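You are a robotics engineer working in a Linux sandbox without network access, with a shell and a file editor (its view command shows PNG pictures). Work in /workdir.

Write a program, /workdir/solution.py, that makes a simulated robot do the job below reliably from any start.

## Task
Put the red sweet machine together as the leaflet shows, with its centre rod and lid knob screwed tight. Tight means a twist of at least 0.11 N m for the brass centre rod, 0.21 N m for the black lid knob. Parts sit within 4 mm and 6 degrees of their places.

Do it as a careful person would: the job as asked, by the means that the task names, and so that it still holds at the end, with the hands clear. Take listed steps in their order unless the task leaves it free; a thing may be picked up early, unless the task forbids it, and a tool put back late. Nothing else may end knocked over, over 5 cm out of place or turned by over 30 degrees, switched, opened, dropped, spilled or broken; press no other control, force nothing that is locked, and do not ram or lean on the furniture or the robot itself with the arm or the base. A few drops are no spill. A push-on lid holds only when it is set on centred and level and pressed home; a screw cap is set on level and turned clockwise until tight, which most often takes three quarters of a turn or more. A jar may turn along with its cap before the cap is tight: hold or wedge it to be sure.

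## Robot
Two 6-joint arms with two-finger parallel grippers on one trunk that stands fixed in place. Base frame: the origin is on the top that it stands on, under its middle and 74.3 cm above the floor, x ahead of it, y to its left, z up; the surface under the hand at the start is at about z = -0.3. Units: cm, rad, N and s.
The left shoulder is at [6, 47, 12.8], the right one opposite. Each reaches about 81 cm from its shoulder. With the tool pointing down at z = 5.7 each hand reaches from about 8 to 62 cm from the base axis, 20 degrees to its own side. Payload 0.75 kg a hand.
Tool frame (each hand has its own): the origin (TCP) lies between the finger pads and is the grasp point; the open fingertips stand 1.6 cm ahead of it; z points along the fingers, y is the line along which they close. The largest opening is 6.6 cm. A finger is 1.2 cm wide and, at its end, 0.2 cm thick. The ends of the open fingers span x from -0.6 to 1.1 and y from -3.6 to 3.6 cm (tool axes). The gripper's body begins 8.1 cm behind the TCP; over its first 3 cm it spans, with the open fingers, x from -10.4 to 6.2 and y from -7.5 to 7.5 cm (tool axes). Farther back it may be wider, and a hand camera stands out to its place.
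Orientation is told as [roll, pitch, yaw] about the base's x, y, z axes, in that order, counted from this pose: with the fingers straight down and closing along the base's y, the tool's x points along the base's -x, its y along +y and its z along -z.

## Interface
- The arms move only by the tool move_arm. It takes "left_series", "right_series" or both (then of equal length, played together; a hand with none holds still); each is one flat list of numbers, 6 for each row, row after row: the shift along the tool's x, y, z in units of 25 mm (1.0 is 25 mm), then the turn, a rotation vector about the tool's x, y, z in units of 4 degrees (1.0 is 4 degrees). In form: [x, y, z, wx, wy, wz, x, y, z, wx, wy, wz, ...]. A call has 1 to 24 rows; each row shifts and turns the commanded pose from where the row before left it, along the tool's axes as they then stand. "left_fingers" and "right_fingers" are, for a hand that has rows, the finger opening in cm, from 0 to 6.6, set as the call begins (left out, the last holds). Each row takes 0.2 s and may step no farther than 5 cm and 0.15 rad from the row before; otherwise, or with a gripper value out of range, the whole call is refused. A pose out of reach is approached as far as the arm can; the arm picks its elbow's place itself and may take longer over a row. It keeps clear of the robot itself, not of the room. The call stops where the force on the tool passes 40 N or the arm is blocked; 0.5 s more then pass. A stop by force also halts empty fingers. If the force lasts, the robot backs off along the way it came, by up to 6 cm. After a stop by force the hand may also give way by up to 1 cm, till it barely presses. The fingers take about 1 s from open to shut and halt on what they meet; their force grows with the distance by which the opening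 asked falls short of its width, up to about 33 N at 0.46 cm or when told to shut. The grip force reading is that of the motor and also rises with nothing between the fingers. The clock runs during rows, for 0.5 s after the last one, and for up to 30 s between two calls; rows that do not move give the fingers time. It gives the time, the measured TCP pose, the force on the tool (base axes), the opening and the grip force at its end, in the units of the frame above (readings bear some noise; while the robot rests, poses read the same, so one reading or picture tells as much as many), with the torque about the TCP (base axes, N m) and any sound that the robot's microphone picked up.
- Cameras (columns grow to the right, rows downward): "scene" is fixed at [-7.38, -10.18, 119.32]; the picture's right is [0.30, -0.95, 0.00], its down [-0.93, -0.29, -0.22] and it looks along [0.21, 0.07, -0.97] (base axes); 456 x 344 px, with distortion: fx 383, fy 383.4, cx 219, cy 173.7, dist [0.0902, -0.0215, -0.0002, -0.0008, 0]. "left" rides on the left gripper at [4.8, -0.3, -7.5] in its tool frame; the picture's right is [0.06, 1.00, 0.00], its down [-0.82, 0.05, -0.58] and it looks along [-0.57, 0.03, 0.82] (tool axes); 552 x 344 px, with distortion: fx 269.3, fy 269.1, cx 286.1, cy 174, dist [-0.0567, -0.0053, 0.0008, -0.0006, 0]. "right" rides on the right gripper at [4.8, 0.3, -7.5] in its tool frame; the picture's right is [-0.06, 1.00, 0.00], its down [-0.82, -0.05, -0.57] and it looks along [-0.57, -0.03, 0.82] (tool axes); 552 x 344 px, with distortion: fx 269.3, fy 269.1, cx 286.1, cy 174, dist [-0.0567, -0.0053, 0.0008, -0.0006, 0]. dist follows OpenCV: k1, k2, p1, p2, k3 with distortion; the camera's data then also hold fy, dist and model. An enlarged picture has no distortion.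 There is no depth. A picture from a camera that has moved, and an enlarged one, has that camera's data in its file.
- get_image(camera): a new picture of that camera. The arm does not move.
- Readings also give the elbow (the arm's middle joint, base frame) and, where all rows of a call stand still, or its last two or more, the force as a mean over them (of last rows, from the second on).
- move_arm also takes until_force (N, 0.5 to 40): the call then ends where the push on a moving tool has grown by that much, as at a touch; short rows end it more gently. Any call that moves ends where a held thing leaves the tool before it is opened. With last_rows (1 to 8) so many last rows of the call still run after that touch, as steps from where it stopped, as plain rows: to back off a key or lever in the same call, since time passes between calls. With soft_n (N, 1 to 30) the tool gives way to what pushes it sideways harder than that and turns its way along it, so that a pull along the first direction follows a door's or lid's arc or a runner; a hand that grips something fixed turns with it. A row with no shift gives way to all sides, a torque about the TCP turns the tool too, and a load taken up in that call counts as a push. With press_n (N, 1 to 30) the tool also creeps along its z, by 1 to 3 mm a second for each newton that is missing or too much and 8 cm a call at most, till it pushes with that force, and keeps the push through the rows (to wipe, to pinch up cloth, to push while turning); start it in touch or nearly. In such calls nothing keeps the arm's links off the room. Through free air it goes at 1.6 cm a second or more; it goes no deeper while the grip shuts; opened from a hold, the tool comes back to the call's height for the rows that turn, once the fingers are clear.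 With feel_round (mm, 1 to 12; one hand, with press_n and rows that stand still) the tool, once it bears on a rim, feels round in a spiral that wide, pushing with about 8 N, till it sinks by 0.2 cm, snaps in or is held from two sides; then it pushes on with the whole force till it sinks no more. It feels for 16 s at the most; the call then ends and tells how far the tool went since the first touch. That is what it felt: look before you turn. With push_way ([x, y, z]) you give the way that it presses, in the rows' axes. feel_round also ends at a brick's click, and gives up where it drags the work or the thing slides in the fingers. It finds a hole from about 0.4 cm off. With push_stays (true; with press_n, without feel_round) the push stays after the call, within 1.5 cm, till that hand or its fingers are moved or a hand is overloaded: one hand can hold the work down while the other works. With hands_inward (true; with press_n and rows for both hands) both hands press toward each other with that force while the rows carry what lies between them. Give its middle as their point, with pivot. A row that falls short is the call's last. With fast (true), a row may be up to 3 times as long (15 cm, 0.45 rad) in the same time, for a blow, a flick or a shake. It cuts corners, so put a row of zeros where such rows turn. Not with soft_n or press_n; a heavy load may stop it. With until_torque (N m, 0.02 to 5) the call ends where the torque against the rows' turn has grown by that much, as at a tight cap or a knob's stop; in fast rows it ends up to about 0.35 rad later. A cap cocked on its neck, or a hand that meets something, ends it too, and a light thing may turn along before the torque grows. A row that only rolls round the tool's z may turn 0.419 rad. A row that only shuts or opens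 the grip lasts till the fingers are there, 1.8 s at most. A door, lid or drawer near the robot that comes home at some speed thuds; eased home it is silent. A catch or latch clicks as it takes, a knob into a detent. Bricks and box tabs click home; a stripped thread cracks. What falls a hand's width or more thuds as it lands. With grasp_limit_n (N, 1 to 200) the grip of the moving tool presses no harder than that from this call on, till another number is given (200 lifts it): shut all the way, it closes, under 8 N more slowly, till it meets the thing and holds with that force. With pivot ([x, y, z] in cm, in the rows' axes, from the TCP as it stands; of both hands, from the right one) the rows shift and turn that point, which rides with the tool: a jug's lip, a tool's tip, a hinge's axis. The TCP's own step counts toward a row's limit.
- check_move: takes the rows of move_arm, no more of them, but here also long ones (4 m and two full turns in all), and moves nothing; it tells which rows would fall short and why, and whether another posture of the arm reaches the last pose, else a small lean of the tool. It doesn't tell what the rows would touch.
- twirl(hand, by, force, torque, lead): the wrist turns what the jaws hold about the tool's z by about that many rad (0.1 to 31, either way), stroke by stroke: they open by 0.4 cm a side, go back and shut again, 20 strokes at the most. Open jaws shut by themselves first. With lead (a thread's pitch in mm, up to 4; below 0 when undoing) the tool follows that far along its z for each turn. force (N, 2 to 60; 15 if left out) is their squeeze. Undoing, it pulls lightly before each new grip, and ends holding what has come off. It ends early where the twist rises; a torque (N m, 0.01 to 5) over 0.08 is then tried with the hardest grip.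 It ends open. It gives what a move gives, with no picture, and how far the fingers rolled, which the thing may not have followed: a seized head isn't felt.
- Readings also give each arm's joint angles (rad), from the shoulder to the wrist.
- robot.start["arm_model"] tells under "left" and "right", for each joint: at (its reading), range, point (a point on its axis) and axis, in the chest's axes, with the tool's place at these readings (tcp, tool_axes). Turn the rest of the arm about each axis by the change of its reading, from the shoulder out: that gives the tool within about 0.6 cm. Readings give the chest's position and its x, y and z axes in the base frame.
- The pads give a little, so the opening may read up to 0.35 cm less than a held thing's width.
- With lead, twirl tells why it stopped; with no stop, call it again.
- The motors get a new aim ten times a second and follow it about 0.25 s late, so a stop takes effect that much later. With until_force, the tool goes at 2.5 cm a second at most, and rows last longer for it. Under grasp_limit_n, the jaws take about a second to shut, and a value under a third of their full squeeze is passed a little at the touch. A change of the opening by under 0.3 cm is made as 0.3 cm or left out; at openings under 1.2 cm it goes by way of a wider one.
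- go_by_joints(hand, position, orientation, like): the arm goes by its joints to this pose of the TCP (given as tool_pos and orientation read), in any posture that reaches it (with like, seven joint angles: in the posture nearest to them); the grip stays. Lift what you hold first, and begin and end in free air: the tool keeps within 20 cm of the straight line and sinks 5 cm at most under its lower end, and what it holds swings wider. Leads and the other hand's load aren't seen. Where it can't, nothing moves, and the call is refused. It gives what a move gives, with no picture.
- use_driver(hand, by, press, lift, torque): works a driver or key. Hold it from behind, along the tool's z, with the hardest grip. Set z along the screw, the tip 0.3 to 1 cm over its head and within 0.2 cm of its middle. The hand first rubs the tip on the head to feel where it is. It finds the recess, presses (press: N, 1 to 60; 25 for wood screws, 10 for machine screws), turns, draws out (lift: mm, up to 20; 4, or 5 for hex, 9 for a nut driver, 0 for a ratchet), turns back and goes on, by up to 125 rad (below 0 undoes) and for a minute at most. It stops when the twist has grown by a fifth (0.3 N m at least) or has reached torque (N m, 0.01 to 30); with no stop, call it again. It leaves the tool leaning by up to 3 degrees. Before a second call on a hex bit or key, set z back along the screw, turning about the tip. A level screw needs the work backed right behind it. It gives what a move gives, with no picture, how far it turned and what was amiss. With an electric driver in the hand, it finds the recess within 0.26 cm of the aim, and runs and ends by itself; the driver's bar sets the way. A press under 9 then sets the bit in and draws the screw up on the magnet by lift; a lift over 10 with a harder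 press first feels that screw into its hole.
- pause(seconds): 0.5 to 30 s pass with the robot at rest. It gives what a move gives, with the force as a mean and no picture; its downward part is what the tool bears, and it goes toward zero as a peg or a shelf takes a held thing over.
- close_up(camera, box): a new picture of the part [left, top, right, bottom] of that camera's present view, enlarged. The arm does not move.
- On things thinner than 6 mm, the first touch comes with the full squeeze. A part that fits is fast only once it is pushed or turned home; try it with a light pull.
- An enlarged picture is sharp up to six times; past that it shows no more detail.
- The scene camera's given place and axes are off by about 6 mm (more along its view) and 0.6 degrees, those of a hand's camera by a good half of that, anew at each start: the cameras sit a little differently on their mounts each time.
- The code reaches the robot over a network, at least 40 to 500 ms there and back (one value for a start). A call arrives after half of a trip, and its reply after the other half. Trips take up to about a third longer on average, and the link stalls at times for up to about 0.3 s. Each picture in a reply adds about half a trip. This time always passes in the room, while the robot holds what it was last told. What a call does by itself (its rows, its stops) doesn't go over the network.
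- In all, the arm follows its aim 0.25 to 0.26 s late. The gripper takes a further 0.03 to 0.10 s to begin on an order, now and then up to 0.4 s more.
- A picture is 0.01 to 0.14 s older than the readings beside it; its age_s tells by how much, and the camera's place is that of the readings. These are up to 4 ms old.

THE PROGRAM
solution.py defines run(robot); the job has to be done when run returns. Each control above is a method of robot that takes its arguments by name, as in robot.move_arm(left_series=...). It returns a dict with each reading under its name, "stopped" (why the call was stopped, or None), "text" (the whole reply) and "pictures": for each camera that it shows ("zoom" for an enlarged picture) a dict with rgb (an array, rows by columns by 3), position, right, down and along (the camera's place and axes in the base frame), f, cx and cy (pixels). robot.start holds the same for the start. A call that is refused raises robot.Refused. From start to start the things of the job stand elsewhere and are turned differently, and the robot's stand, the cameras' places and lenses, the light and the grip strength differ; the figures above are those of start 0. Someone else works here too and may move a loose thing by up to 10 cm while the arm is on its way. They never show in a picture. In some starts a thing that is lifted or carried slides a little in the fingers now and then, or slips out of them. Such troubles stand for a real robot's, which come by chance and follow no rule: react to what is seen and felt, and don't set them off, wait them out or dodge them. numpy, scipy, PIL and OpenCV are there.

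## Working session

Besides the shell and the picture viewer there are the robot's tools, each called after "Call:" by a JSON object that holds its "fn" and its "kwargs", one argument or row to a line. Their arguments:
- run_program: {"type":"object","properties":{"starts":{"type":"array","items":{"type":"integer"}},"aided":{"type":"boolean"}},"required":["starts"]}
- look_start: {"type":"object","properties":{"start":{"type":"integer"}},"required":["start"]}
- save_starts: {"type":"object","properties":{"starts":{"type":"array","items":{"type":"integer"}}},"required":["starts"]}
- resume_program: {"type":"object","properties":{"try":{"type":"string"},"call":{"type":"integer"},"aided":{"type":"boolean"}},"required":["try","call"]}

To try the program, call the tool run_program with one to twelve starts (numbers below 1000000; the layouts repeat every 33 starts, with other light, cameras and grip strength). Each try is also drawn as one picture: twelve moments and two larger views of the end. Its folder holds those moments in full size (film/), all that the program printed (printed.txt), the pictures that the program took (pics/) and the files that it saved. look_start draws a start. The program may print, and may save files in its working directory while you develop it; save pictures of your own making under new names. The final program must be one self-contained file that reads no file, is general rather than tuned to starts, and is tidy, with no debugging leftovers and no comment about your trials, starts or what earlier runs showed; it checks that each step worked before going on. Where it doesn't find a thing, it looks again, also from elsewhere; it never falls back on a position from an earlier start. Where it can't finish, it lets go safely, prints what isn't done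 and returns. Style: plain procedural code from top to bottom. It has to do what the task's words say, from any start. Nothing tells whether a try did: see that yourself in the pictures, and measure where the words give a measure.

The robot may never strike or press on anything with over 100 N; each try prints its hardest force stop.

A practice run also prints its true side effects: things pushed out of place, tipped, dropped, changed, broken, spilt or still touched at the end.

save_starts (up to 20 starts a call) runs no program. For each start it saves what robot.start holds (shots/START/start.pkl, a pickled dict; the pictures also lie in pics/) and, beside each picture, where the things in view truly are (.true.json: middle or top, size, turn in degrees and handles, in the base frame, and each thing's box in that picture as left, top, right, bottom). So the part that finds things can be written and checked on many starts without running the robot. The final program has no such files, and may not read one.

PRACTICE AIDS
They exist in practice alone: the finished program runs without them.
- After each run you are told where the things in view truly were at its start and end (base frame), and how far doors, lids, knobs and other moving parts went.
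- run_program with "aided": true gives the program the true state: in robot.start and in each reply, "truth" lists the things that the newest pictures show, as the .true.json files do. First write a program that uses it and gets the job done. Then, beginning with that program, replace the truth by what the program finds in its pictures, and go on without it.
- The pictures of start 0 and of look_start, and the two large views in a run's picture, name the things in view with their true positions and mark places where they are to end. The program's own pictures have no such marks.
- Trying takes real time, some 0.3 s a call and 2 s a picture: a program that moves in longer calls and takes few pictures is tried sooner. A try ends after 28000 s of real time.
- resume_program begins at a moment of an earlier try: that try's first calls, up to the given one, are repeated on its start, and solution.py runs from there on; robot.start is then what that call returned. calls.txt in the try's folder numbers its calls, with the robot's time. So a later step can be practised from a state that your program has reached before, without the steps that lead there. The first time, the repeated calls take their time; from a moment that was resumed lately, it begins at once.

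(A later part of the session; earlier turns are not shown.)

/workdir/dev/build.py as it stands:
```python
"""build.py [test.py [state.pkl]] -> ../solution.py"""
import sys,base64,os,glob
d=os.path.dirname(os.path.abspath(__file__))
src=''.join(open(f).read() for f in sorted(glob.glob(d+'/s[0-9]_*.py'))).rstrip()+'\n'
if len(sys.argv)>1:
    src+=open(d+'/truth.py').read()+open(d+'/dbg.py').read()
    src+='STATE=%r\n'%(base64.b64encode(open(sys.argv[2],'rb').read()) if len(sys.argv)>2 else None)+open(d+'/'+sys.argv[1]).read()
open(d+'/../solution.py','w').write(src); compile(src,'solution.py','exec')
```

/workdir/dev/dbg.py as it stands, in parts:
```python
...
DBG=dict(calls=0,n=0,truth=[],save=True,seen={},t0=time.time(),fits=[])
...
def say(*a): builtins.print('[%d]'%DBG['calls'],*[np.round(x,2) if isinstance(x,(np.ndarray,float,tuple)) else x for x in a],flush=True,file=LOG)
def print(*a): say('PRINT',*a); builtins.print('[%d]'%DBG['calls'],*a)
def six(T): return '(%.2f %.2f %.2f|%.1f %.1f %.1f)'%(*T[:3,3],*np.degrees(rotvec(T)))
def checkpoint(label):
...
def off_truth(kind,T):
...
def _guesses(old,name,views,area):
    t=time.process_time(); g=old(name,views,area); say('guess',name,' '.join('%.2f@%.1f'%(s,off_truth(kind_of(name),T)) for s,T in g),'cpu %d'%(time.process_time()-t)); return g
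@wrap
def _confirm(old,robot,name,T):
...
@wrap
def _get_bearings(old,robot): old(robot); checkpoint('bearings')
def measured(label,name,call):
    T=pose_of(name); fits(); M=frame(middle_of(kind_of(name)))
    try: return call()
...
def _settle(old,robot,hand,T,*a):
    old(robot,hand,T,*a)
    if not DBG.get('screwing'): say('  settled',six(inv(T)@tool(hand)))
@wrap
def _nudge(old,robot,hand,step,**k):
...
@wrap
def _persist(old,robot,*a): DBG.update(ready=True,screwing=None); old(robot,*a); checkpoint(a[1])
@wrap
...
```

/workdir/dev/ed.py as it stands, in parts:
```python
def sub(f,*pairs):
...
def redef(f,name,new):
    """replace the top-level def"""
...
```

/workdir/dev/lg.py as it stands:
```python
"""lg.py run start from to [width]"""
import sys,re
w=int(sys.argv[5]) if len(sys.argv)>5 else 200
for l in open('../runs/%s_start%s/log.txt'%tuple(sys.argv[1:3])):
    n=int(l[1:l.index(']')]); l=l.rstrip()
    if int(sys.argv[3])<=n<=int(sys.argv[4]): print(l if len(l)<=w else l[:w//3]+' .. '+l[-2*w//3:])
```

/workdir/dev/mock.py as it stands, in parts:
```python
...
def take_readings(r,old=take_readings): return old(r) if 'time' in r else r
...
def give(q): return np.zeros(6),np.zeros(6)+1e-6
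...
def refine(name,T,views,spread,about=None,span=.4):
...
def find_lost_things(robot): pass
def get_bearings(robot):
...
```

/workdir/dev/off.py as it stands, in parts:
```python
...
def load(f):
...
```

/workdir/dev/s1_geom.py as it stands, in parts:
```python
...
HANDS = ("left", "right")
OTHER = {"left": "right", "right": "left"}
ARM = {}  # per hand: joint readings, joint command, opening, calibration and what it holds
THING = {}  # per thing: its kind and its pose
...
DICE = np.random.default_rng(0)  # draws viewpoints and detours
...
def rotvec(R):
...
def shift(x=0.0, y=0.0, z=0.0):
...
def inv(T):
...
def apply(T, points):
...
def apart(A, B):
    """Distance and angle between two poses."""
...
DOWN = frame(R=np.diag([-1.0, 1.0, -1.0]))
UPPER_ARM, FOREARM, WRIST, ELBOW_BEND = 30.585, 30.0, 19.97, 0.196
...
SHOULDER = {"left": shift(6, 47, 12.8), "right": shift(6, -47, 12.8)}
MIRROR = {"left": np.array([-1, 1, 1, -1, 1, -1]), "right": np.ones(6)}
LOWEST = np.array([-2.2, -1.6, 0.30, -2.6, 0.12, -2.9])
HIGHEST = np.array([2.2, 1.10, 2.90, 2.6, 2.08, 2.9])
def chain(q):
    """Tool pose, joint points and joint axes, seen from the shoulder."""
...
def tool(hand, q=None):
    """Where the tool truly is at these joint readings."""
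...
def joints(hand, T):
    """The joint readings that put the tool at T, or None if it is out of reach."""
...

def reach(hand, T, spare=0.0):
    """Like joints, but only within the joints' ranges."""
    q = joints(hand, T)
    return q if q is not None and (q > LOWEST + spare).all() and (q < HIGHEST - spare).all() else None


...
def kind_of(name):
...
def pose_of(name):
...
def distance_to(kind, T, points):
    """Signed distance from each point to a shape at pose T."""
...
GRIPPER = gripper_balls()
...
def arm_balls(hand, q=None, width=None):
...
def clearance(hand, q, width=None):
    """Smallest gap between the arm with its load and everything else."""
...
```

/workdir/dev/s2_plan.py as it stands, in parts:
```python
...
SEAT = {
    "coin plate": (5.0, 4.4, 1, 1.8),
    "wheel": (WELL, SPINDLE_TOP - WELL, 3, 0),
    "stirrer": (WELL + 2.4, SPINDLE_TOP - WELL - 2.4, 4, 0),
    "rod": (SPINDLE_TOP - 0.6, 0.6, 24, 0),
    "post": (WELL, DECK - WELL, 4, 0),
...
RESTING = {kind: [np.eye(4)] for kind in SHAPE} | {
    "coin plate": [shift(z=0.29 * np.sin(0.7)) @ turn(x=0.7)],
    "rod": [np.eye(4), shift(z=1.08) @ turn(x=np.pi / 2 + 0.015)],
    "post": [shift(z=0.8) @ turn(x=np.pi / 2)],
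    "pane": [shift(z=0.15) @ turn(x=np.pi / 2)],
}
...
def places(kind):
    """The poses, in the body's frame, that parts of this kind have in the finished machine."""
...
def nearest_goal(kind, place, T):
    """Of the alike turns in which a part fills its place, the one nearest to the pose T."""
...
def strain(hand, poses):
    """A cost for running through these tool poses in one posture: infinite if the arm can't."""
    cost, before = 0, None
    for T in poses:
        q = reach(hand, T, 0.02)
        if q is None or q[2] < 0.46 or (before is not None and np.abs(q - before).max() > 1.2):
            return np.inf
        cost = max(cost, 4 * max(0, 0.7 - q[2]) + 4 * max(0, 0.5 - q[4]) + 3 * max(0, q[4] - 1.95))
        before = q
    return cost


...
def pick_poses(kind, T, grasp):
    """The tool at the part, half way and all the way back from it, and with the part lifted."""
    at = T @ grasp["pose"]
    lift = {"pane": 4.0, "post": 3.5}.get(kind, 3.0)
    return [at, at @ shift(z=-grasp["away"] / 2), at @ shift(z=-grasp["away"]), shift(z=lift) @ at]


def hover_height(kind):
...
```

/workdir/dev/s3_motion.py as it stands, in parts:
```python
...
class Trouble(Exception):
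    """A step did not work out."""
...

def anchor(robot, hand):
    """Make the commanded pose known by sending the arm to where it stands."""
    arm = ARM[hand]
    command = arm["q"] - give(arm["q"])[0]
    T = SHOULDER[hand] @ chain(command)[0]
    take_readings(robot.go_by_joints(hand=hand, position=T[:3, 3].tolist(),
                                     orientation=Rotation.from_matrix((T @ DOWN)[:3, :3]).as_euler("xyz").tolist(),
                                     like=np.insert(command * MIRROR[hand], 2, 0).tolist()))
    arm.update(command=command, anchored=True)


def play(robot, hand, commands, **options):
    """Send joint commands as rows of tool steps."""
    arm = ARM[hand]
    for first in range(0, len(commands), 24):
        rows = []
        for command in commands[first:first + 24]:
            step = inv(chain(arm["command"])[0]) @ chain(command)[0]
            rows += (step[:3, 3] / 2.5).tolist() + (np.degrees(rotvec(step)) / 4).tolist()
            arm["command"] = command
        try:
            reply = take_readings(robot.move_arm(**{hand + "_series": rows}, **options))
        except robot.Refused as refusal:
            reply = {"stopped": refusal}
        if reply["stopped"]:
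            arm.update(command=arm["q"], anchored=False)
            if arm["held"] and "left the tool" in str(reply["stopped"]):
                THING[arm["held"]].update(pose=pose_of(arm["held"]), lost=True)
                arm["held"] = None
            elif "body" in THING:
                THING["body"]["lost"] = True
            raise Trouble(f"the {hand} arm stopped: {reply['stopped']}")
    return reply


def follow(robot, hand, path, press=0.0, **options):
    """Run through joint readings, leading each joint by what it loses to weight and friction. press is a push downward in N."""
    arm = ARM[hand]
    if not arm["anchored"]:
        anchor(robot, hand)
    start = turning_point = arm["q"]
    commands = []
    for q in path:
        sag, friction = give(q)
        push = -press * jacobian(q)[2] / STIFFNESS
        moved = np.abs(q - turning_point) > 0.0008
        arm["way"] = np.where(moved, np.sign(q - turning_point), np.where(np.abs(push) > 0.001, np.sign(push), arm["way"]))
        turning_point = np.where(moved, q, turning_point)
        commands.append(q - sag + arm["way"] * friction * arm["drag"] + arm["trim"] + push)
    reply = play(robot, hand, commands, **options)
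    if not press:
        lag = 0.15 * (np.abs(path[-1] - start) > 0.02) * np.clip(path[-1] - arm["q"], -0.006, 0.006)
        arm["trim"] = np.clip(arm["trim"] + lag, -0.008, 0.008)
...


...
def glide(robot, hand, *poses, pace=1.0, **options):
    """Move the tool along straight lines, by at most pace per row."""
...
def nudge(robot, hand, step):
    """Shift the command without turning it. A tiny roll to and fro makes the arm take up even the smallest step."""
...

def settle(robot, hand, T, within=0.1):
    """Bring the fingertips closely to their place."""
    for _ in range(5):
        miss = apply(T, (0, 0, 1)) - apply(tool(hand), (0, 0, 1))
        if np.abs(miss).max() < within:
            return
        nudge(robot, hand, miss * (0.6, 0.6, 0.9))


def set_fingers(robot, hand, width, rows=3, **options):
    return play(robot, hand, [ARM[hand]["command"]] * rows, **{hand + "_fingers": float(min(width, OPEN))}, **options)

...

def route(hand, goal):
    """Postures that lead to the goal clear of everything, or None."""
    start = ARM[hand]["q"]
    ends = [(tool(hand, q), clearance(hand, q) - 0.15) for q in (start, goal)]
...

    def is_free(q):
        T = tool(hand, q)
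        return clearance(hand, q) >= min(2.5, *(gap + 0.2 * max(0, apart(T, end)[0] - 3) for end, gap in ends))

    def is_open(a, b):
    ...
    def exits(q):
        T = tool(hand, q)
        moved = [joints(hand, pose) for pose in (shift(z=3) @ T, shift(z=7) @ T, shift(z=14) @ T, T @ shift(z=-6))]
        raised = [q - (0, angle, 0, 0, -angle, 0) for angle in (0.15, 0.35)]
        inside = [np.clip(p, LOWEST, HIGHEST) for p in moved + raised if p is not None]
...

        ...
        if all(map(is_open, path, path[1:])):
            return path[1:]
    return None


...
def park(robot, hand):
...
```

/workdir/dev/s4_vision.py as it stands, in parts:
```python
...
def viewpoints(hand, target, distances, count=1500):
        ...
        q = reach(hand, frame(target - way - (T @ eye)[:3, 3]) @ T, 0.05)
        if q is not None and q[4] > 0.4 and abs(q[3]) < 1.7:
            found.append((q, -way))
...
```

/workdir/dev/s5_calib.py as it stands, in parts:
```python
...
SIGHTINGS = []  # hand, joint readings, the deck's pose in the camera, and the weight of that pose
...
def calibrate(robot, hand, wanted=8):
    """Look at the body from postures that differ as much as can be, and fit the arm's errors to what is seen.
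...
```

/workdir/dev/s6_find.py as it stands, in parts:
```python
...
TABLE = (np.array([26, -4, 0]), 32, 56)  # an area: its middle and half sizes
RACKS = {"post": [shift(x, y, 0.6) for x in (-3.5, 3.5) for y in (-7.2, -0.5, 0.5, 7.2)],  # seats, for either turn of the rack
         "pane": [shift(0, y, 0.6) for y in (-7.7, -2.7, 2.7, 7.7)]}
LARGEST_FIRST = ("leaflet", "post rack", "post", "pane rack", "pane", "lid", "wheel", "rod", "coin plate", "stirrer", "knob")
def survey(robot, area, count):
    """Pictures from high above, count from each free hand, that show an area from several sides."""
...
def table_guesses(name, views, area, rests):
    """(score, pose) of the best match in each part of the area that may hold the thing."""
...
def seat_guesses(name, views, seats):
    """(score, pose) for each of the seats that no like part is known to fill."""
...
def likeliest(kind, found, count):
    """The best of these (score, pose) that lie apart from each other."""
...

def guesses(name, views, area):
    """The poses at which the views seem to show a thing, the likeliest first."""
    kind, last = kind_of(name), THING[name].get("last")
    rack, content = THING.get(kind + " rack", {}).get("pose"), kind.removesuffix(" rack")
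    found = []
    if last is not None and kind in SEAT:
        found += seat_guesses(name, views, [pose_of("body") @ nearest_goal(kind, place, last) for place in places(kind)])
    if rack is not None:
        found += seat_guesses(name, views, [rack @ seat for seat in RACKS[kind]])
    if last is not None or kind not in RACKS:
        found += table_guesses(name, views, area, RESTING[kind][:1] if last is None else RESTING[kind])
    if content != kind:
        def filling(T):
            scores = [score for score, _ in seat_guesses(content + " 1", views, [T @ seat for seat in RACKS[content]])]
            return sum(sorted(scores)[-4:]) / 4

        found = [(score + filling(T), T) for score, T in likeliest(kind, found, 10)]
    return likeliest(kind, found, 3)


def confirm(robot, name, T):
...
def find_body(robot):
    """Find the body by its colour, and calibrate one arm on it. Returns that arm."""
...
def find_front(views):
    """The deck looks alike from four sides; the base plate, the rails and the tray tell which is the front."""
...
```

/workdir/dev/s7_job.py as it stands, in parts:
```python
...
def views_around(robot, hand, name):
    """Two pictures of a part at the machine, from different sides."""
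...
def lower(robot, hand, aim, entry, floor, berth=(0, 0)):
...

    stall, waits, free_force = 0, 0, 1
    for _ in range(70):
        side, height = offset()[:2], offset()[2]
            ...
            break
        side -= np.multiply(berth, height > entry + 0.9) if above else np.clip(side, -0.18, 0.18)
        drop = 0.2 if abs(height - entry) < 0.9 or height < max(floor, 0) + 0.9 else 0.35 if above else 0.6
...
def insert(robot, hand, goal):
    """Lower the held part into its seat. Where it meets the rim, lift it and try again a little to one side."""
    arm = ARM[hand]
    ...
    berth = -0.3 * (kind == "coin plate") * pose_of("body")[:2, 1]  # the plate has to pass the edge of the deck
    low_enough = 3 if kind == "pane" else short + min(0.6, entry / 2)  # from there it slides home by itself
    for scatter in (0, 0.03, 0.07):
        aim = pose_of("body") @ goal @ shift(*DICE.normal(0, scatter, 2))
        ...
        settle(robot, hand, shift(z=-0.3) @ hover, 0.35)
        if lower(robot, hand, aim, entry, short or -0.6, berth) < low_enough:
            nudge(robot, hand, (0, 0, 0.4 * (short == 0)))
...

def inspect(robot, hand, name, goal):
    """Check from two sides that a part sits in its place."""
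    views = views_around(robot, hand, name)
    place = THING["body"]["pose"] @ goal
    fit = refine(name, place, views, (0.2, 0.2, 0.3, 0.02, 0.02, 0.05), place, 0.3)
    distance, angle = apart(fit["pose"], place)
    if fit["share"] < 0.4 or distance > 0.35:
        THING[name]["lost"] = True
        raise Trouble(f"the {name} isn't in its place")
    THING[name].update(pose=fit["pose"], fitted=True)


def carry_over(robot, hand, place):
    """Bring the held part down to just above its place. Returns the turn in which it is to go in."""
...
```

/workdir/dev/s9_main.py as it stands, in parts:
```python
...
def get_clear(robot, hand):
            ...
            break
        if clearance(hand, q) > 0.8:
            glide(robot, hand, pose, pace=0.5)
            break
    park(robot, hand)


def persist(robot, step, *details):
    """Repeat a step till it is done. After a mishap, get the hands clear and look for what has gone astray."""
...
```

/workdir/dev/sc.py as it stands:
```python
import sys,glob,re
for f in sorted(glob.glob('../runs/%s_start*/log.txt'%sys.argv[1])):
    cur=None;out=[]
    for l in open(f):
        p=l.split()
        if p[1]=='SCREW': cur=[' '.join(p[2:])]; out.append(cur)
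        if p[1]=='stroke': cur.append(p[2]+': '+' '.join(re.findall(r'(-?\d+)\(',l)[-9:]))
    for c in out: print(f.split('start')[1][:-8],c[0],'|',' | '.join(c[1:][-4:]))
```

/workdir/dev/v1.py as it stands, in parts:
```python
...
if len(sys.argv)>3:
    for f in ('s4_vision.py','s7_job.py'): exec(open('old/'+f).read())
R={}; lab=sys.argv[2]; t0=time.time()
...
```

```bash
cd /workdir/dev; python3 lg.py 035 80 236 290 200; python3 lg.py 035 83 248 290 200; python3 lg.py 035 71 330 380 200;  python3 lg.py 035 71 1060 1115 200
```

```text
[244] inspect coin plate bo:0.96/218 bo:0.97/230 co:0.95/113 (-0.07 -0.04 -1.75|1.0 0.2 -0.3) TRUE [-0.03 -8.4   7.75] yaw -1 tilt 1  err [ 0.03 -0.01 -0.03]
[244]   off goal (-0.03 0.03 -0.01|0.9 0.6 -0.2)
[244] CHECKPOINT coin plate t=0 real=1009
[245] PICK wheel left tilt 0 [0.   0.   1.75]
[248] look wheel wh:0.14/28 wh:0.14/28 wh:0.12/25 wh:0.16/32 wh:0.15/29 wh:0.14/29 wh:0.15/31 (0.00 -0.00 -0.00|0.0 0.0 0.0) TRUE [-14.    -7.11   1.15] yaw -10 tilt 0  err [-1.23  6.68  0.05]
[248] PRINT Trying again: the wheel isn't where it was
[268] SURVEY [33. 20.  0.] 3
[268] guess wheel 0.34@0.2 0.12@16.9 0.11@4.2 cpu 1
[273]   confirm wheel True wh:0.81/172 wh:0.80/171 wh:0.81/173 wh:0.80/172 wh:0.81/174 wh:0.80/173 wh:0.80/173 wh:0.80/173 wh:0.81/174 off 0.27
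[273] PICK wheel left tilt 0 [0.   0.   1.75]
[275] look wheel wh:0.81/174 wh:0.83/177 wh:0.82/176 wh:0.82/176 wh:0.82/175 wh:0.83/177 wh:0.83/177 (0.18 -0.05 0.10|0.1 -0.2 0.5) TRUE [-13.41 -10.24   1.15] yaw -8 tilt 0  err [ 0.08 -0.07  0.13]
[279] look wheel wh:0.79/322 wh:0.82/159 wh:0.82/159 wh:0.82/159 wh:0.83/161 wh:0.82/159 wh:0.82/160 (0.02 0.02 -0.02|-0.1 0.1 -0.5) TRUE [-13.41 -10.24   1.15] yaw -8 tilt 0  err [ 0.05 -0.06  0.1 ]
[282]   settled (-0.00 0.01 -0.04|0.1 -0.2 -0.2)
[283]   width 2.13
[249] PICK wheel left tilt 0 [0.   0.   1.75]
[251] look wheel wh:0.82/175 wh:0.83/177 wh:0.83/176 wh:0.84/178 wh:0.83/176 wh:0.83/176 wh:0.82/175 (0.01 0.04 0.06|-0.1 -0.1 0.1) TRUE [-14.42  -4.1    1.25] yaw -12 tilt 0  err [-0.02 -0.07  0.01]
[254] look wheel wh:0.43/175 wh:0.01/1 wh:0.01/1 wh:0.01/1 wh:0.01/2 wh:0.01/1 wh:0.01/1 (0.00 -0.00 0.00|0.0 0.0 0.0) TRUE [-18.42   4.26   1.25] yaw -13 tilt 0  err [ 3.97 -8.44  0.01]
[254] PRINT Trying again: the wheel isn't where it was
[272] SURVEY [25. 17.  0.] 3
[272] guess wheel 0.36@0.4 0.11@3.2 0.10@18.9 cpu 1
[278]   confirm wheel True wh:0.81/175 wh:0.81/176 wh:0.81/175 wh:0.74/158 wh:0.75/159 wh:0.73/156 wh:0.74/157 wh:0.74/157 wh:0.74/158 off 0.17
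[278] PICK wheel left tilt 0 [0.   0.   1.75]
[280] look wheel wh:0.80/169 wh:0.79/166 wh:0.81/170 wh:0.79/167 wh:0.81/170 wh:0.81/170 wh:0.79/167 (0.02 -0.01 0.05|0.1 -0.0 0.1) TRUE [-18.42   4.26   1.25] yaw -13 tilt 0  err [-0.14 -0.11  0.  ]
[283] look wheel wh:0.76/311 wh:0.77/150 wh:0.77/151 wh:0.77/151 wh:0.77/151 wh:0.76/149 wh:0.77/151 (-0.04 0.01 0.02|0.0 -0.0 -0.4) TRUE [-18.42   4.26   1.25] yaw -13 tilt 0  err [-0.15 -0.15  0.02]
[286]   settled (-0.04 0.03 -0.04|0.3 -0.2 -0.3)
[287]   width 2.11
[331] look rod ro:0.59/172 ro:0.91/124 ro:0.91/125 ro:0.90/123 ro:0.91/125 ro:0.91/125 ro:0.91/124 (0.05 -0.11 0.11|-0.0 0.2 0.6) TRUE [-22.72  14.05   6.05] yaw 113 tilt 0  err [ 0.06  0.17 -0.01]
[334]   settled (0.05 0.09 -0.02|-0.3 0.1 -0.2)
[335]   width 1.9
[336] STOP stopped in row 7 (right hand): the held thing left the tool; the commanded pose is now the measured one
[336] PRINT Trying again: the right arm stopped: stopped in row 7 (right hand): the held thing left the tool; the commanded pose is now the measured one
[355] SURVEY [ 42. -12.   0.] 3
[355] guess rod 0.34@0.0 0.14@16.6 0.13@15.2 cpu 4
[360]   confirm rod True ro:0.81/122 ro:0.80/121 ro:0.79/120 ro:0.85/133 ro:0.88/137 ro:0.86/134 ro:0.85/133 ro:0.85/133 ro:0.87/136 off 0.22
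[360] PICK rod right tilt 0 [0.  0.  6.5]
[362] look rod ro:0.81/129 ro:0.80/128 ro:0.80/128 ro:0.82/131 ro:0.79/127 ro:0.82/131 ro:0.82/131 (-0.04 -0.16 -0.12|-0.0 0.5 -0.1) TRUE [-22.6   14.13   6.05] yaw 121 tilt 0  err [ 0.04  0.34 -0.13]
[365] look rod ro:0.58/170 ro:0.81/109 ro:0.81/109 ro:0.81/109 ro:0.81/110 ro:0.49/66 ro:0.82/111 (0.05 0.15 0.07|0.0 -0.2 0.5) TRUE [-22.6   14.13   6.05] yaw 121 tilt 0  err [ 0.    0.18 -0.07]
[372]   settled (0.00 -0.05 -0.06|0.3 0.6 -0.0)
[373]   width 1.9
[1060] look lid li:0.72/190 li:0.85/86 li:0.85/86 li:0.85/86 li:0.85/86 li:0.87/88 li:0.84/85 (0.11 -0.05 0.01|-0.1 -0.1 -0.1) TRUE [-19.36  37.81   1.45] yaw -177 tilt 0  err [0.09 0.25 0.05]
[1065]   settled (0.09 -0.07 0.08|0.4 0.4 0.5)
[1066]   width 3.56
[1068] STOP stopped in row 6 (right hand): the held thing left the tool; the commanded pose is now the measured one
[1068] PRINT Trying again: the right arm stopped: stopped in row 6 (right hand): the held thing left the tool; the commanded pose is now the measured one
[1088] SURVEY [ 40. -28.   0.] 3
[1088] guess lid 0.36@0.8 0.15@13.5 0.14@3.5 cpu 2
[1094]   confirm lid True li:0.93/147 li:0.93/147 li:0.93/147 li:0.87/159 li:0.88/161 li:0.87/159 li:0.61/112 li:0.61/112 li:0.87/158 off 0.15
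[1094] PICK lid right tilt 8 [0.  0.  2.1]
[1096] look lid li:0.93/140 li:0.92/138 li:0.93/139 li:0.93/139 li:0.92/138 li:0.93/140 li:0.93/140 (0.06 -0.00 0.06|0.0 -0.1 -0.0) TRUE [-19.27  33.24   1.45] yaw -179 tilt 0  err [0.11 0.1  0.05]
[1100] look lid li:0.68/171 li:0.84/85 li:0.84/85 li:0.42/42 li:0.35/35 li:0.85/86 li:0.84/85 (0.02 -0.11 0.01|-0.1 0.0 0.1) TRUE [-19.27  33.24   1.45] yaw -179 tilt 0  err [0.1  0.21 0.06]
[1104]   settled (0.04 -0.03 -0.03|-0.0 -0.0 0.1)
[1105]   width 3.56
```

```bash
cd /workdir/dev; cat > a.py <<'E'
exec(open('off.py').read())
a,t,s,si,c=pickle.load(open('../runs/035_start70/state_1124.pkl','rb')); ARM.update(a); THING.update(t)
M=np.loadtxt('../runs/035_start70/motion.txt')
print(pose_of('knob')[:3,3],pose_of('body')[:3,3])
for r in M[(M[:,0]>=1130)&(M[:,0]<=1146)&(M[:,1]==0)]:
    q=r[10:16]; c,rad=arm_balls('left',q,4.9)
    g={n:(distance_to(x['kind'],x['pose'],c)-rad) for n,x in THING.items() if x['pose'] is not None and n!='knob'}
    n=min(g,key=lambda n:g[n].min())
    print(int(r[0]),'tip',apply(tool('left',q),(0,0,1.6)),'cmdtip',apply(tool('left',r[4:10]),(0,0,1.6)),r[28:31],n,g[n].min().round(2),GRIPPER[g[n].argmin()][:4] if g[n].argmin()<len(GRIPPER) else 'link')
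print(q)
for f in sorted(glob.glob('../runs/035_start70/d1[01]*.pkl')):
    d=pickle.load(open(f,'rb')); print(f[-14:-4],d[-1][:3,3],end='; ')
E
python3 a.py; grep -H settled ../runs/035_start*/log.txt -A1 | grep -B1 width | grep settled | python3 -c "
import sys,re,numpy as np
for l in sys.stdin:
    if np.abs(np.array(re.findall(r'-?[\d.]+',l[l.index('('):]),float)[:3]).max()>0.2: print(l.strip()[12:])"
```

```text
[13.52 -2.01 -0.03] [30.18  5.54  0.  ]
1131 tip [12.94 -2.42  3.77] cmdtip [13.61 -2.77  4.33] [-0.4 12.3 -0.1] lid 2.81 [ -9.5   0.  -11.6   2.9]
1133 tip [12.94 -2.44  3.77] cmdtip [13.61 -2.77  4.33] [-1.6 11.8 -0.5] lid 2.82 [ -9.5   0.  -11.6   2.9]
1134 tip [13.26 -2.05  0.72] cmdtip [13.93 -2.01  0.85] [-0.2 -1.8  3.9] room 2.44 [ 1.   6.4 -8.6  1.8]
1135 tip [13.25 -1.94  0.17] cmdtip [13.98 -1.95  0.41] [ 0.2 -2.4  4.2] room 2.11 [ 1.   6.4 -8.6  1.8]
1136 tip [13.25 -1.94  0.17] cmdtip [14.13 -1.92  0.59] [-1.4 -6.   2.8] room 2.11 [ 1.   6.4 -8.6  1.8]
1137 tip [13.26 -1.93  0.17] cmdtip [14.28 -1.9   0.78] [-1.4 -4.   2.6] room 2.12 [ 1.   6.4 -8.6  1.8]
1138 tip [13.26 -1.92  0.17] cmdtip [14.43 -1.88  0.96] [ 0.1 -3.6  1.5] room 2.14 [ 1.   6.4 -8.6  1.8]
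1139 tip [13.33 -1.83  0.19] cmdtip [14.57 -1.87  1.15] [-1.7 -4.3 -0.5] room 2.24 [ 1.   6.4 -8.6  1.8]
1140 tip [13.93 -1.55  0.23] cmdtip [14.68 -1.91  1.31] [-0.4  3.6 -1.6] post 4 2.18 [ -9.5   0.  -11.6   2.9]
1141 tip [13.94 -1.54  0.23] cmdtip [14.68 -1.91  1.31] [-0.8  4.3 -0.5] post 4 2.13 [ -9.5   0.  -11.6   2.9]
1142 tip [13.44 -2.04  3.42] cmdtip [13.87 -2.66  5.58] [ 0.  -0.8 -6.5] lid 2.6 [ -9.5   0.  -11.6   2.9]
1143 tip [13.41 -2.1   3.58] cmdtip [13.8  -2.79  5.65] [ 0.8 -2.2 -4.3] lid 2.54 [ -9.5   0.  -11.6   2.9]
1144 tip [13.41 -2.19  3.77] cmdtip [13.77 -2.84  5.81] [ 0.1 -2.  -5.8] lid 2.45 [ -9.5   0.  -11.6   2.9]
1145 tip [13.4  -2.26  3.92] cmdtip [13.77 -2.92  6.01] [ 0.6 -0.3 -5.2] lid 2.39 [ -9.5   0.  -11.6   2.9]
1146 tip [13.41 -2.38  4.17] cmdtip [13.76 -2.98  6.16] [ 0.6 -6.3 -4.4] lid 2.27 [ -9.5   0.  -11.6   2.9]
[-1.49  0.65  1.2   0.17  1.35 -2.31]
d1020_held [30.3   5.88 -0.65]; d1065_insp [30.3   5.88 -0.65]; d1069_rest [30.3   5.88 -0.65]; d1072_rest [30.3   5.88 -0.65]; d1090_held [30.3   5.88 -0.65]; d1124_insp [30.3   5.88 -0.65]; d1128_rest [30.3   5.88 -0.65]; d1132_rest [30.3   5.88 -0.65]; d1162_held [30.3   5.88 -0.65]; d1187_insp [30.4   5.91 -0.65]; d1189_rest [30.4   5.91 -0.65]; d1192_rest [30.4   5.91 -0.65]; start66/log.txt:[973]   settled (-0.12 0.21 0.18|-0.8 -0.6 0.2)
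start67/log.txt:[518]   settled (-0.56 0.00 -0.53|0.1 0.1 0.1)
start67/log.txt:[585]   settled (-0.32 0.03 0.16|-0.6 -0.3 0.2)
start67/log.txt:[1003]   settled (-0.07 0.02 -0.22|-0.5 -0.0 0.4)
start69/log.txt:[278]   settled (0.25 -0.09 0.22|0.1 0.2 -0.4)
start69/log.txt:[805]   settled (0.16 -0.01 0.26|-0.2 0.3 0.1)
start69/log.txt:[878]   settled (0.32 -0.02 0.46|-0.1 1.2 0.2)
start70/log.txt:[1140]   settled (-0.51 -0.07 0.22|-0.7 -0.7 0.1)
start80/log.txt:[784]   settled (0.13 0.24 0.12|-0.8 0.6 0.7)
```

```bash
cd /workdir/dev; grep -h ' width ' ../runs/03[45]_start*/log.txt | awk '{print $3}' | sort -n | awk '$1<1' | uniq -c | tr '\n' ' '; echo; python3 sc.py 035 | cut -c1-220; cat mock.py ed.py
```

```text
      5 0.16      22 0.17      12 0.18       9 0.19      20 0.2       4 0.21 
66 rod right 0 58 | 22.8: 3 7 5 4 8 4 3 5 3 | 25.0: 4 5 7 6 2 3 3 8 20 | 25.1: 21 | 25.2: 21
67 rod left 0 58 | 22.8: 6 2 7 2 0 4 0 4 4 | 25.1: 2 2 6 3 7 4 10 17 22 | 25.2: 22 | 25.3: 33
67 knob left 0 58 | 25.0: 8 0 1 4 8 14 22 26 30 | 25.3: 21 20 25 | 25.6: 28 27 35 | 25.9: 32 20 36
68 rod left 0 57 | 22.4: 2 2 7 3 2 1 4 6 0 | 25.2: 6 1 5 5 4 5 15 19 23 | 25.3: 28 | 25.4: 28
69 rod right 0 58 | 22.8: 3 2 5 2 3 5 4 1 5 | 25.1: 5 3 1 3 2 3 9 19 25 | 25.2: 25 | 25.3: 32
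69 knob right 0 58 | 22.8: 6 6 2 8 9 3 8 5 2 | 25.2: 4 4 8 7 9 15 23 31 31 | 25.3: 33 | 25.6: 30 28 33
70 rod left 0 58 | 22.8: 4 6 3 5 4 2 9 7 4 | 25.2: 1 5 1 0 1 5 14 19 21 | 25.3: 37 | 25.4: 36
70 knob left 0 57 | 24.8: 4 4 2 3 5 3 19 17 16 | 25.2: 14 20 17 19 | 25.5: 26 27 34 | 25.6: 37
71 rod right 0 57 | 22.4: 1 4 2 4 4 3 3 4 3 | 25.1: 6 3 6 4 3 3 7 19 22 | 25.2: 22 | 25.3: 41
71 knob right 0 57 | 22.4: 5 7 6 5 1 1 0 -2 2 | 25.4: 2 3 6 8 7 18 20 15 27 | 25.6: 31 37 | 25.7: 37
75 rod right 8 37 | 21.6: 8 5 6 7 6 | 24.9: 5 6 6 9 10 7 8 14 21 | 25.1: 14 24 | 25.2: 26
75 knob left 16 23 | 24.2: 9 10 14 12 11 16 18 12 16 | 24.9: 13 9 10 18 13 17 22 | 25.2: 20 28 34 | 25.4: 30 37
76 rod left 0 57 | 22.4: 5 3 1 2 6 2 3 5 1 | 25.0: 5 4 7 6 6 3 11 18 21 | 25.1: 24 | 25.2: 22
77 rod left 8 48 | 23.5: 6 5 9 4 3 8 5 3 5 | 25.3: 5 2 2 9 13 8 7 15 18 | 25.6: 19 19 24 | 25.9: 14 19 24
77 knob left 8 25 | 24.8: 13 14 24 26 23 | 25.1: 26 27 28 | 25.4: 28 31 36 | 25.5: 37
79 rod left 0 58 | 22.8: 8 1 3 6 5 1 3 3 6 | 25.0: 1 1 5 4 3 6 9 16 21 | 25.1: 26 | 25.2: 22
79 knob left 0 58 | 22.8: 4 5 3 3 4 6 5 -2 8 | 25.2: 1 4 3 9 11 18 17 12 24 | 25.5: 30 28 33 | 25.6: 37
80 rod left 8 49 | 24.0: 4 11 9 8 4 7 0 5 1 | 25.1: 9 8 9 8 8 11 10 14 20 | 25.2: 23 | 25.3: 26
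80 knob left 8 27 | 23.4: 7 8 6 7 11 10 15 12 11 | 25.6: 9 11 7 5 8 4 6 15 35 | 25.9: 24 26 35 | 26.1: 31 35
83 rod left 8 53 | 20.8: 5 8 3 6 6 2 | 24.9: 4 4 1 4 7 6 5 11 15 | 25.2: 18 17 22 | 25.3: 24
83 knob left 8 29 | 22.4: 9 8 6 7 6 8 4 | 25.2: 6 6 6 7 6 14 24 26 18 | 25.5: 27 31 34 | 25.7: 25 35
"""mock.py starts... : control flow + planning on a perfect kinematic robot, no vision"""
import json,time,sys,glob,pickle,traceback
for f in sorted(glob.glob('s[0-9]_*.py'))+['truth.py']: exec(compile(open(f).read(),f,'exec'))
M={}
def take_readings(r,old=take_readings): return old(r) if 'time' in r else r
def anchor(robot,hand): ARM[hand]['anchored']=True
def give(q): return np.zeros(6),np.zeros(6)+1e-6
STIFFNESS=STIFFNESS*1e3
def play(robot,hand,commands,**o):
    a=ARM[hand]; M['calls']+=(len(commands)+23)//24; M['rows']+=len(commands)
    for c in commands:
        d,an=apart(chain(a['command'])[0],chain(c)[0]); a['command']=c
        if d>4.6 or an>.145: print('  BIG ROW',round(d,1),round(an,3),traceback.extract_stack()[-3].name)
    a['q']=commands[-1]
    if hand+'_fingers' in o: a['width']=o[hand+'_fingers'] or M['w']
    t=[t['turned'] for t in (THING['rod'],THING['knob']) if 'turned' in t]
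    return {'stopped':None,hand+'_wrist_force':[0,0,0],hand+'_wrist_torque':[0,0,.3*bool(t and t[-1]>25)]}
def photograph(robot,camera,points=None,margin=1): M['pics']+=1; return sight(camera)
def match(name,poses,shifts,views,pitch): return 1,pose_of(name)
def refine(name,T,views,spread,about=None,span=.4):
    n=sum(len(visible_edges(v,name,T)[0]) for v in views)
    if n<20 and traceback.extract_stack()[-2].name!='fit_machine': print('  FEW',name,n,traceback.extract_stack()[-2].name)
    return dict(pose=T,share=1,count=n,information=np.eye(6))
def pick(robot,hand,name,grasp,old=pick): M["picks"]=M.get("picks","")+" %s%s%d"%(name[:2],hand[0].upper(),grasp["tilt"]); M.update(w=grasp['width'],turn=0); return old(robot,hand,name,grasp)
def lower(robot,hand,aim,entry,floor,*a,old=lower,**k): return old(robot,hand,aim,entry,max(floor,0),*a,**k)
def find_lost_things(robot): pass
def get_bearings(robot):
    for h in HANDS: c=NOMINAL.copy(); c[14]=-z0; set_calibration(h,c)
    load_truth(th,z0); THING.setdefault('leaflet',dict(kind='leaflet',pose=upright(66,0,-np.pi/2)))
    for k in SEAT:
        for i in range(4 if k in('post','pane') else 1):
            n=k+(' %d'%(i+1))*(k in('post','pane'))
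            if n not in THING: THING[n]=dict(kind=k,pose=None); THING[n]['pose']=frame(free_spots(n)[0][:3,3])
    for h in HANDS: park(robot,h)
for s in map(int,sys.argv[1:]):
    th=max((json.load(open('../shots/%d/pics/000_%s.true.json'%(s,c)))['things'] for c in ('scene','left','right')),key=len)
    z0=th[0]['foot_top_z'][0]; THING.clear(); t0=time.time(); M.update(calls=0,rows=0,pics=0)
    class R: start=pickle.load(open('../shots/%d/start.pkl'%s,'rb'))
    print('start',s); run(R); print('  ',M['calls'],'calls',M['rows'],'rows',M.pop("picks"),flush=True)
def sub(f,*pairs):
    s=open(f).read()
    for a,b in zip(pairs[::2],pairs[1::2]):
        assert s.count(a)==1,(f,a,s.count(a)); s=s.replace(a,b)
    open(f,'w').write(s)
def redef(f,name,new):
    """replace the top-level def"""
    import re
    s=open(f).read(); m=re.search(r'^def %s\(.*?(?=^\S|\Z)'%name,s,re.S|re.M); assert m,(f,name)
    open(f,'w').write(s[:m.start()]+(new.strip('\n')+'\n\n\n' if new else '')+s[m.end():])
```

```bash
cd /workdir/dev; rm -rf old; mkdir old; cp s[0-9]_*.py dbg.py old/; cat > a.py <<'E'
from ed import *
sub('s1_geom.py','LOWEST = np.array([-2.2, -1.6, 0.30,','LOWEST = np.array([-2.2, -1.6, 0.44,',
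'''def reach(hand, T, spare=0.0):
    """Like joints, but only within the joints' ranges."""
    q = joints(hand, T)
    return q if q is not None and (q > LOWEST + spare).all() and (q < HIGHEST - spare).all() else None
''','''def wrist_radius(q):
    """How far the wrist is from the first joint's axis. Close to it, a pose of the tool no longer settles the posture."""
    return UPPER_ARM * np.sin(q[1] + ELBOW_BEND) + FOREARM * np.sin(q[1] + q[2])


def reach(hand, T, spare=0.0):
    """Like joints, but only for sound postures within the joints' ranges."""
    q = joints(hand, T)
    return q if q is not None and (q > LOWEST + spare).all() and (q < HIGHEST - spare).all() and wrist_radius(q) > 8 else None
''')
sub('s2_plan.py','if q is None or q[2] < 0.46 or (before','if q is None or (before',
'''    lift = {"pane": 4.0, "post": 3.5}.get(kind, 3.0)
''','''    lift = {"pane": 4.0, "post": 3.5}.get(kind, 3.0)
    if np.hypot(*(T - THING["body"]["pose"])[:2, 3]) < 8.5:
        lift = max(lift, SEAT[kind][0] + hover_height(kind) - T[2, 3])
''')
sub('s4_vision.py','if q is not None and q[4] > 0.4 and abs(q[3]) < 1.7:','if q is not None and q[2] > 0.6 and q[4] > 0.4 and abs(q[3]) < 1.7 and wrist_radius(q) > 11:')
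sub('s5_calib.py','anchored=False','calls=np.inf')
redef('s3_motion.py','anchor','''
def anchor(robot, hand):
    """Make the commanded pose known, by sending the arm to where it stands. Calls of relative steps add up small errors."""
    arm = ARM[hand]
    command = arm["q"] - give(arm["q"])[0]
    T = SHOULDER[hand] @ chain(command)[0]
    try:
        take_readings(robot.go_by_joints(hand=hand, position=T[:3, 3].tolist(),
                                         orientation=Rotation.from_matrix((T @ DOWN)[:3, :3]).as_euler("xyz").tolist(),
                                         like=np.insert(command * MIRROR[hand], 2, 0).tolist()))
        arm.update(command=command, calls=0)
    except robot.Refused as refusal:
        print(f"The {hand} arm goes on by relative steps:", refusal)
''')
redef('s3_motion.py','play','''
def play(robot, hand, commands, **options):
    """Send joint commands as rows of tool steps, and check that the arm follows and keeps its load."""
    arm = ARM[hand]
    for first in range(0, len(commands), 24):
        rows = []
        for command in commands[first:first + 24]:
            step = inv(chain(arm["command"])[0]) @ chain(command)[0]
            rows += (step[:3, 3] / 2.5).tolist() + (np.degrees(rotvec(step)) / 4).tolist()
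            arm["command"] = command
        try:
            reply = take_readings(robot.move_arm(**{hand + "_series": rows}, **options))
        except robot.Refused as refusal:
            reply = {"stopped": refusal}
        lag = apart(tool(hand), tool(hand, arm["command"] + give(arm["q"])[0]))[0]
        stopped = reply["stopped"] or (lag > 3.5 and "it fell short of its aim")
        arm["calls"] += 1
        if stopped:
            arm.update(command=arm["q"], calls=np.inf)
        if arm["held"] and ("left the tool" in str(stopped) or arm["width"] < 0.06):
            name = arm["held"]
            THING[name].update(pose=pose_of(name), lost=True)
            arm["held"] = None
            raise Trouble(f"the {name} has slipped out of the fingers")
        if stopped:
            THING["body"]["lost"] = True
            raise Trouble(f"the {hand} arm stopped: {stopped}")
    return reply
''')
sub('s3_motion.py','''    if not arm["anchored"]:
''','''    if arm["calls"] > 15 and not press:
''')
redef('s3_motion.py','settle','''
def settle(robot, hand, T, within=0.1):
    """Bring the fingertips closely to their place, without forcing them there."""
    for limit in (1.3, 1.1, 0.9, 0.9, 0.9):
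        miss = apply(T, (0, 0, 1)) - apply(tool(hand), (0, 0, 1))
        if np.abs(miss).max() < within:
            return
        if np.abs(miss).max() > limit:
            raise Trouble(f"something is in the way of the {hand} hand")
        nudge(robot, hand, miss * (0.6, 0.6, 0.9))
''')
sub('s3_motion.py','''def route(hand, goal):
    """Postures that lead to the goal clear of everything, or None."""
''','''def route(hand, goal, margins=(2.5, 1.5)):
    """Postures that lead to the goal clear of everything, by the widest of these margins that can be kept. Or None."""
''',
'''        return clearance(hand, q) >= min(2.5, *(gap + 0.2 * max(0, apart(T, end)[0] - 3) for end, gap in ends))
''','''        needed = min(margins[0], *(gap + 0.2 * max(0, apart(T, end)[0] - 3) for end, gap in ends))
        return wrist_radius(q) > 5 and clearance(hand, q) >= needed
''',
'''        moved = [joints(hand, pose) for pose in (shift(z=3) @ T, shift(z=7) @ T, shift(z=14) @ T, T @ shift(z=-6))]
''','''        lifts = [shift(z=z) for z in (3, 7, 14)] + [shift(*DICE.uniform(-z, z, 2), z) for z in (5, 10)]
        moved = [joints(hand, pose) for pose in [lift @ T for lift in lifts] + [T @ shift(z=-6)]]
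''',
'''            return path[1:]
    return None
''','''            return path[1:]
    return route(hand, goal, margins[1:]) if margins[1:] else None
''')
sub('s7_job.py','''    stall, waits, free_force = 0, 0, 1
''','''    leeway = 0.04 if kind_of(ARM[hand]["held"]) == "pane" else 0.18  # most seats guide a part, but the posts give way
    stall, waits, free_force = 0, 0, 1
''','np.clip(side, -0.18, 0.18)','np.clip(side, -leeway, leeway)',
'''    low_enough = 3 if kind == "pane" else short + min(0.6, entry / 2)  # from there it slides home by itself
''','',
'''berth) < low_enough:''','''berth) < short + min(0.45, entry / 2):''',
'Where it meets the rim, lift it','Where it meets the rim or jams, lift it')
redef('s7_job.py','inspect','''
def inspect(robot, hand, name, goal):
    """Check from two sides that a part sits in its place, and in doubt from two more."""
    for _ in range(2):
        views = views_around(robot, hand, name)
        place = pose_of("body") @ goal
        fit = refine(name, place, views, (0.2, 0.2, 0.3, 0.02, 0.02, 0.05), place, 0.3)
        if fit["share"] > 0.48 and apart(fit["pose"], place)[0] < 0.4:
            THING[name].update(pose=fit["pose"], fitted=True)
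            return
    THING[name]["lost"] = True
    raise Trouble(f"the {name} isn't in its place")
''')
redef('s6_find.py','guesses','''
def guesses(name, views, area):
    """Yields (score, pose) for where a thing may be: where it last was or below that, in its rack, and on the table."""
    def filling(T):
        scores = [score for score, _ in seat_guesses(content + " 1", views, [T @ seat for seat in RACKS[content]])]
        return sum(sorted(scores)[-4:]) / 4

    kind, last = kind_of(name), THING[name].get("last")
    rack, content = THING.get(kind + " rack", {}).get("pose"), kind.removesuffix(" rack")
    if last is not None:
        goals = [pose_of("body") @ nearest_goal(kind, place, last) for place in places(kind)] if kind in SEAT else []
        yield from seat_guesses(name, views, [last] + [T for T in goals if np.hypot(*(T - last)[:2, 3]) < 2])
    if rack is not None:
        yield from likeliest(kind, seat_guesses(name, views, [rack @ seat for seat in RACKS[kind]]), 3)
    if last is not None or kind not in RACKS:
        found = table_guesses(name, views, area, RESTING[kind][:1] if last is None else RESTING[kind])
        if content != kind:
            found = [(score + filling(T), T) for score, T in likeliest(kind, found, 10)]
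        yield from likeliest(kind, found, 3)
''')
sub('s9_main.py','''        if clearance(hand, q) > 0.8:
            glide(robot, hand, pose, pace=0.5)
            break
''','''        if clearance(hand, q) > 0.8:
            if distance:
                glide(robot, hand, pose, pace=0.5)
            break
''')
sub('dbg.py','''    t=time.process_time(); g=old(name,views,area); say('guess',name,' '.join('%.2f@%.1f'%(s,off_truth(kind_of(name),T)) for s,T in g),'cpu %d'%(time.process_time()-t)); return g
''','''    for s,T in old(name,views,area): say('guess',name,'%.2f@%.1f'%(s,off_truth(kind_of(name),T))); yield s,T
''','''    old(robot,hand,T,*a)
    if not DBG.get('screwing'): say('  settled',six(inv(T)@tool(hand)))
''','''    m=np.abs(apply(T,(0,0,1))-apply(tool(hand),(0,0,1))).max()
    try: old(robot,hand,T,*a)
    finally:
        if not DBG.get('screwing') or m>0.5: say('  settled',six(inv(T)@tool(hand)),'from %.2f'%m)
@wrap
def _anchor(old,robot,hand):
    T=tool(hand); old(robot,hand); d=apart(T,tool(hand))[0]
    if d>0.25: say('  ANCHOR moved',d,ARM[hand]['q'])
''')
sub('mock.py',"ARM[hand]['anchored']=True","ARM[hand]['calls']=0")
E
python3 a.py; grep -n 'anchored' s*.py; grep -n '"lost"' s*.py
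```

```text
s3_motion.py:71:            THING["body"]["lost"] = True
s6_find.py:146:    return not THING[name]["lost"]
s6_find.py:157:            THING["body"]["lost"] = False
s6_find.py:166:        if any(thing.get("lost") for thing in loose):
s6_find.py:168:                thing["lost"] = True
s6_find.py:169:    lost = [name for name, thing in THING.items() if thing.get("lost")]
s6_find.py:178:    if THING["body"].get("lost"):
s6_find.py:181:                 if thing.get("lost") and thing["pose"] is not None), TABLE)
s7_job.py:19:        THING["body" if THING[name].get("fitted") else name]["lost"] = True
s7_job.py:37:    THING["body"]["lost"] = True
s7_job.py:189:    THING[name]["lost"] = True
```

```bash
cd /workdir/dev; cat > a.py <<'E'
from ed import *
redef('s6_find.py','get_bearings','''
def calibrate_arms(robot):
    SIGHTINGS.clear()
    THING.update({"room": dict(kind="room", pose=np.eye(4)), "body": dict(kind="body", pose=None),
                  "clutter": dict(kind="clutter", pose=np.eye(4)), "tall clutter": dict(kind="clutter", pose=shift(58, 0, 13))})
    if not calibrate(robot, OTHER[find_body(robot)]):
        raise Trouble("one of the cameras can't make out the body")
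    return True


def find_parts(robot):
    views = survey(robot, TABLE, 7)
    find_front(views)
    for kind in LARGEST_FIRST:
        for name in [f"{kind} {number}" for number in (1, 2, 3, 4)] if kind in RACKS else [kind]:
            THING.setdefault(name, dict(kind=kind, pose=None, lost=True))
    find_lost_things(robot, views)
    del THING["tall clutter"]
    return True
''')
sub('s6_find.py','''    if THING["body"].get("lost"):
''','''    if THING["body"].get("lost") and SIGHTINGS:
''')
sub('s9_main.py','''        get_bearings(robot)
''','''        persist(robot, calibrate_arms)
        persist(robot, find_parts)
''')
sub('dbg.py','''@wrap
def _get_bearings(old,robot): old(robot); checkpoint('bearings')
''','',"DBG.update(ready=True,screwing=None); old(robot,*a); checkpoint(a[1])","DBG.update(ready=len(a)>1,screwing=None); old(robot,*a); checkpoint(a[1] if len(a)>1 else 'bearings')")
sub('mock.py','def get_bearings(robot):','def calibrate_arms(robot): return True\ndef find_parts(robot):','    for h in HANDS: park(robot,h)\n','    for h in HANDS: park(robot,h)\n    return True\n')
E
python3 a.py; (timeout 560 python3 mock.py 16 19 20 21 23 24 > o1.txt 2>&1 &) ; timeout 560 python3 mock.py 25 26 27 28 29 30 > o2.txt 2>&1; sleep 15; cat o1.txt o2.txt | grep -v 'held a twist' | cut -c1-200
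```

```text
start 16
The sweet machine is assembled.
   773 calls 5523 rows  coR-8 coL0 whL0 stR25 roL25 poL16 poL16 poL35 poR16 paL-35 paL16 paL0 paL8 liR45 knL-35
start 19
The sweet machine is assembled.
   773 calls 5570 rows  coR-35 coL0 whL0 stL0 roL8 poL35 poR16 poR16 poR-45 paL0 paL0 paL0 paL0 liR35 knR35
start 20
The sweet machine is assembled.
   762 calls 5562 rows  coR-25 whL0 stL0 roR-16 poR8 poR35 poR16 poR0 paL25 paL-55 paL16 paL16 liR16 knL16
start 21
The sweet machine is assembled.
   749 calls 5532 rows  coR-8 whL0 stL0 roR-16 poR0 poR25 poR25 poR0 paL25 paL25 paL0 paR25 liR25 knR-25
start 23
The sweet machine is assembled.
   766 calls 5488 rows  coR25 whL0 stL0 roR-16 poR8 poR35 poR16 poR0 paL-45 paL25 paL8 paL8 liR16 knR16
start 25
The sweet machine is assembled.
   760 calls 5542 rows  coR8 whL0 stL0 roL8 poR8 poR35 poR16 poR0 paL-55 paL16 paL8 paL8 liR16 knL8
start 26
The sweet machine is assembled.
   751 calls 5417 rows  coL-16 whL0 stL0 roL16 poR8 poL25 poR25 poR0 paL-35 paL25 paL8 paL8 liR25 knR-25
start 27
The sweet machine is assembled.
   793 calls 5723 rows  coR8 whL8 stL-8 roR-16 poR8 poL35 poR16 poR0 paL35 paL-35 paR-35 paL25 paL25 liR25 knR25
start 28
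The sweet machine is assembled.
   772 calls 5590 rows  coR-25 coR8 whL0 stR8 roR16 poR8 poR35 poR25 poR0 paL-35 paL8 paL8 paL0 liR25 knR25
start 29
The sweet machine is assembled.
   780 calls 5639 rows  coR-35 coL8 whL0 stL0 roL16 poR16 poR8 poR-45 poR35 paL-45 paL25 paL8 paL8 liR35 knR35
start 30
The sweet machine is assembled.
   804 calls 5745 rows  coR8 whL8 stL8 roR16 poR35 poR8 poR16 poR0 paL-45 paL25 paL25 paL-35 paR-25 liR16 knR16
```

```bash
cd /workdir/dev; tail -3 o1.txt | cut -c1-200; python3 build.py none.py
```

```text
The knob held a twist of 0.25 N m.
The sweet machine is assembled.
   766 calls 5488 rows  coR25 whL0 stL0 roR-16 poR8 poR35 poR16 poR0 paL-45 paL25 paL8 paL8 liR16 knR16
```

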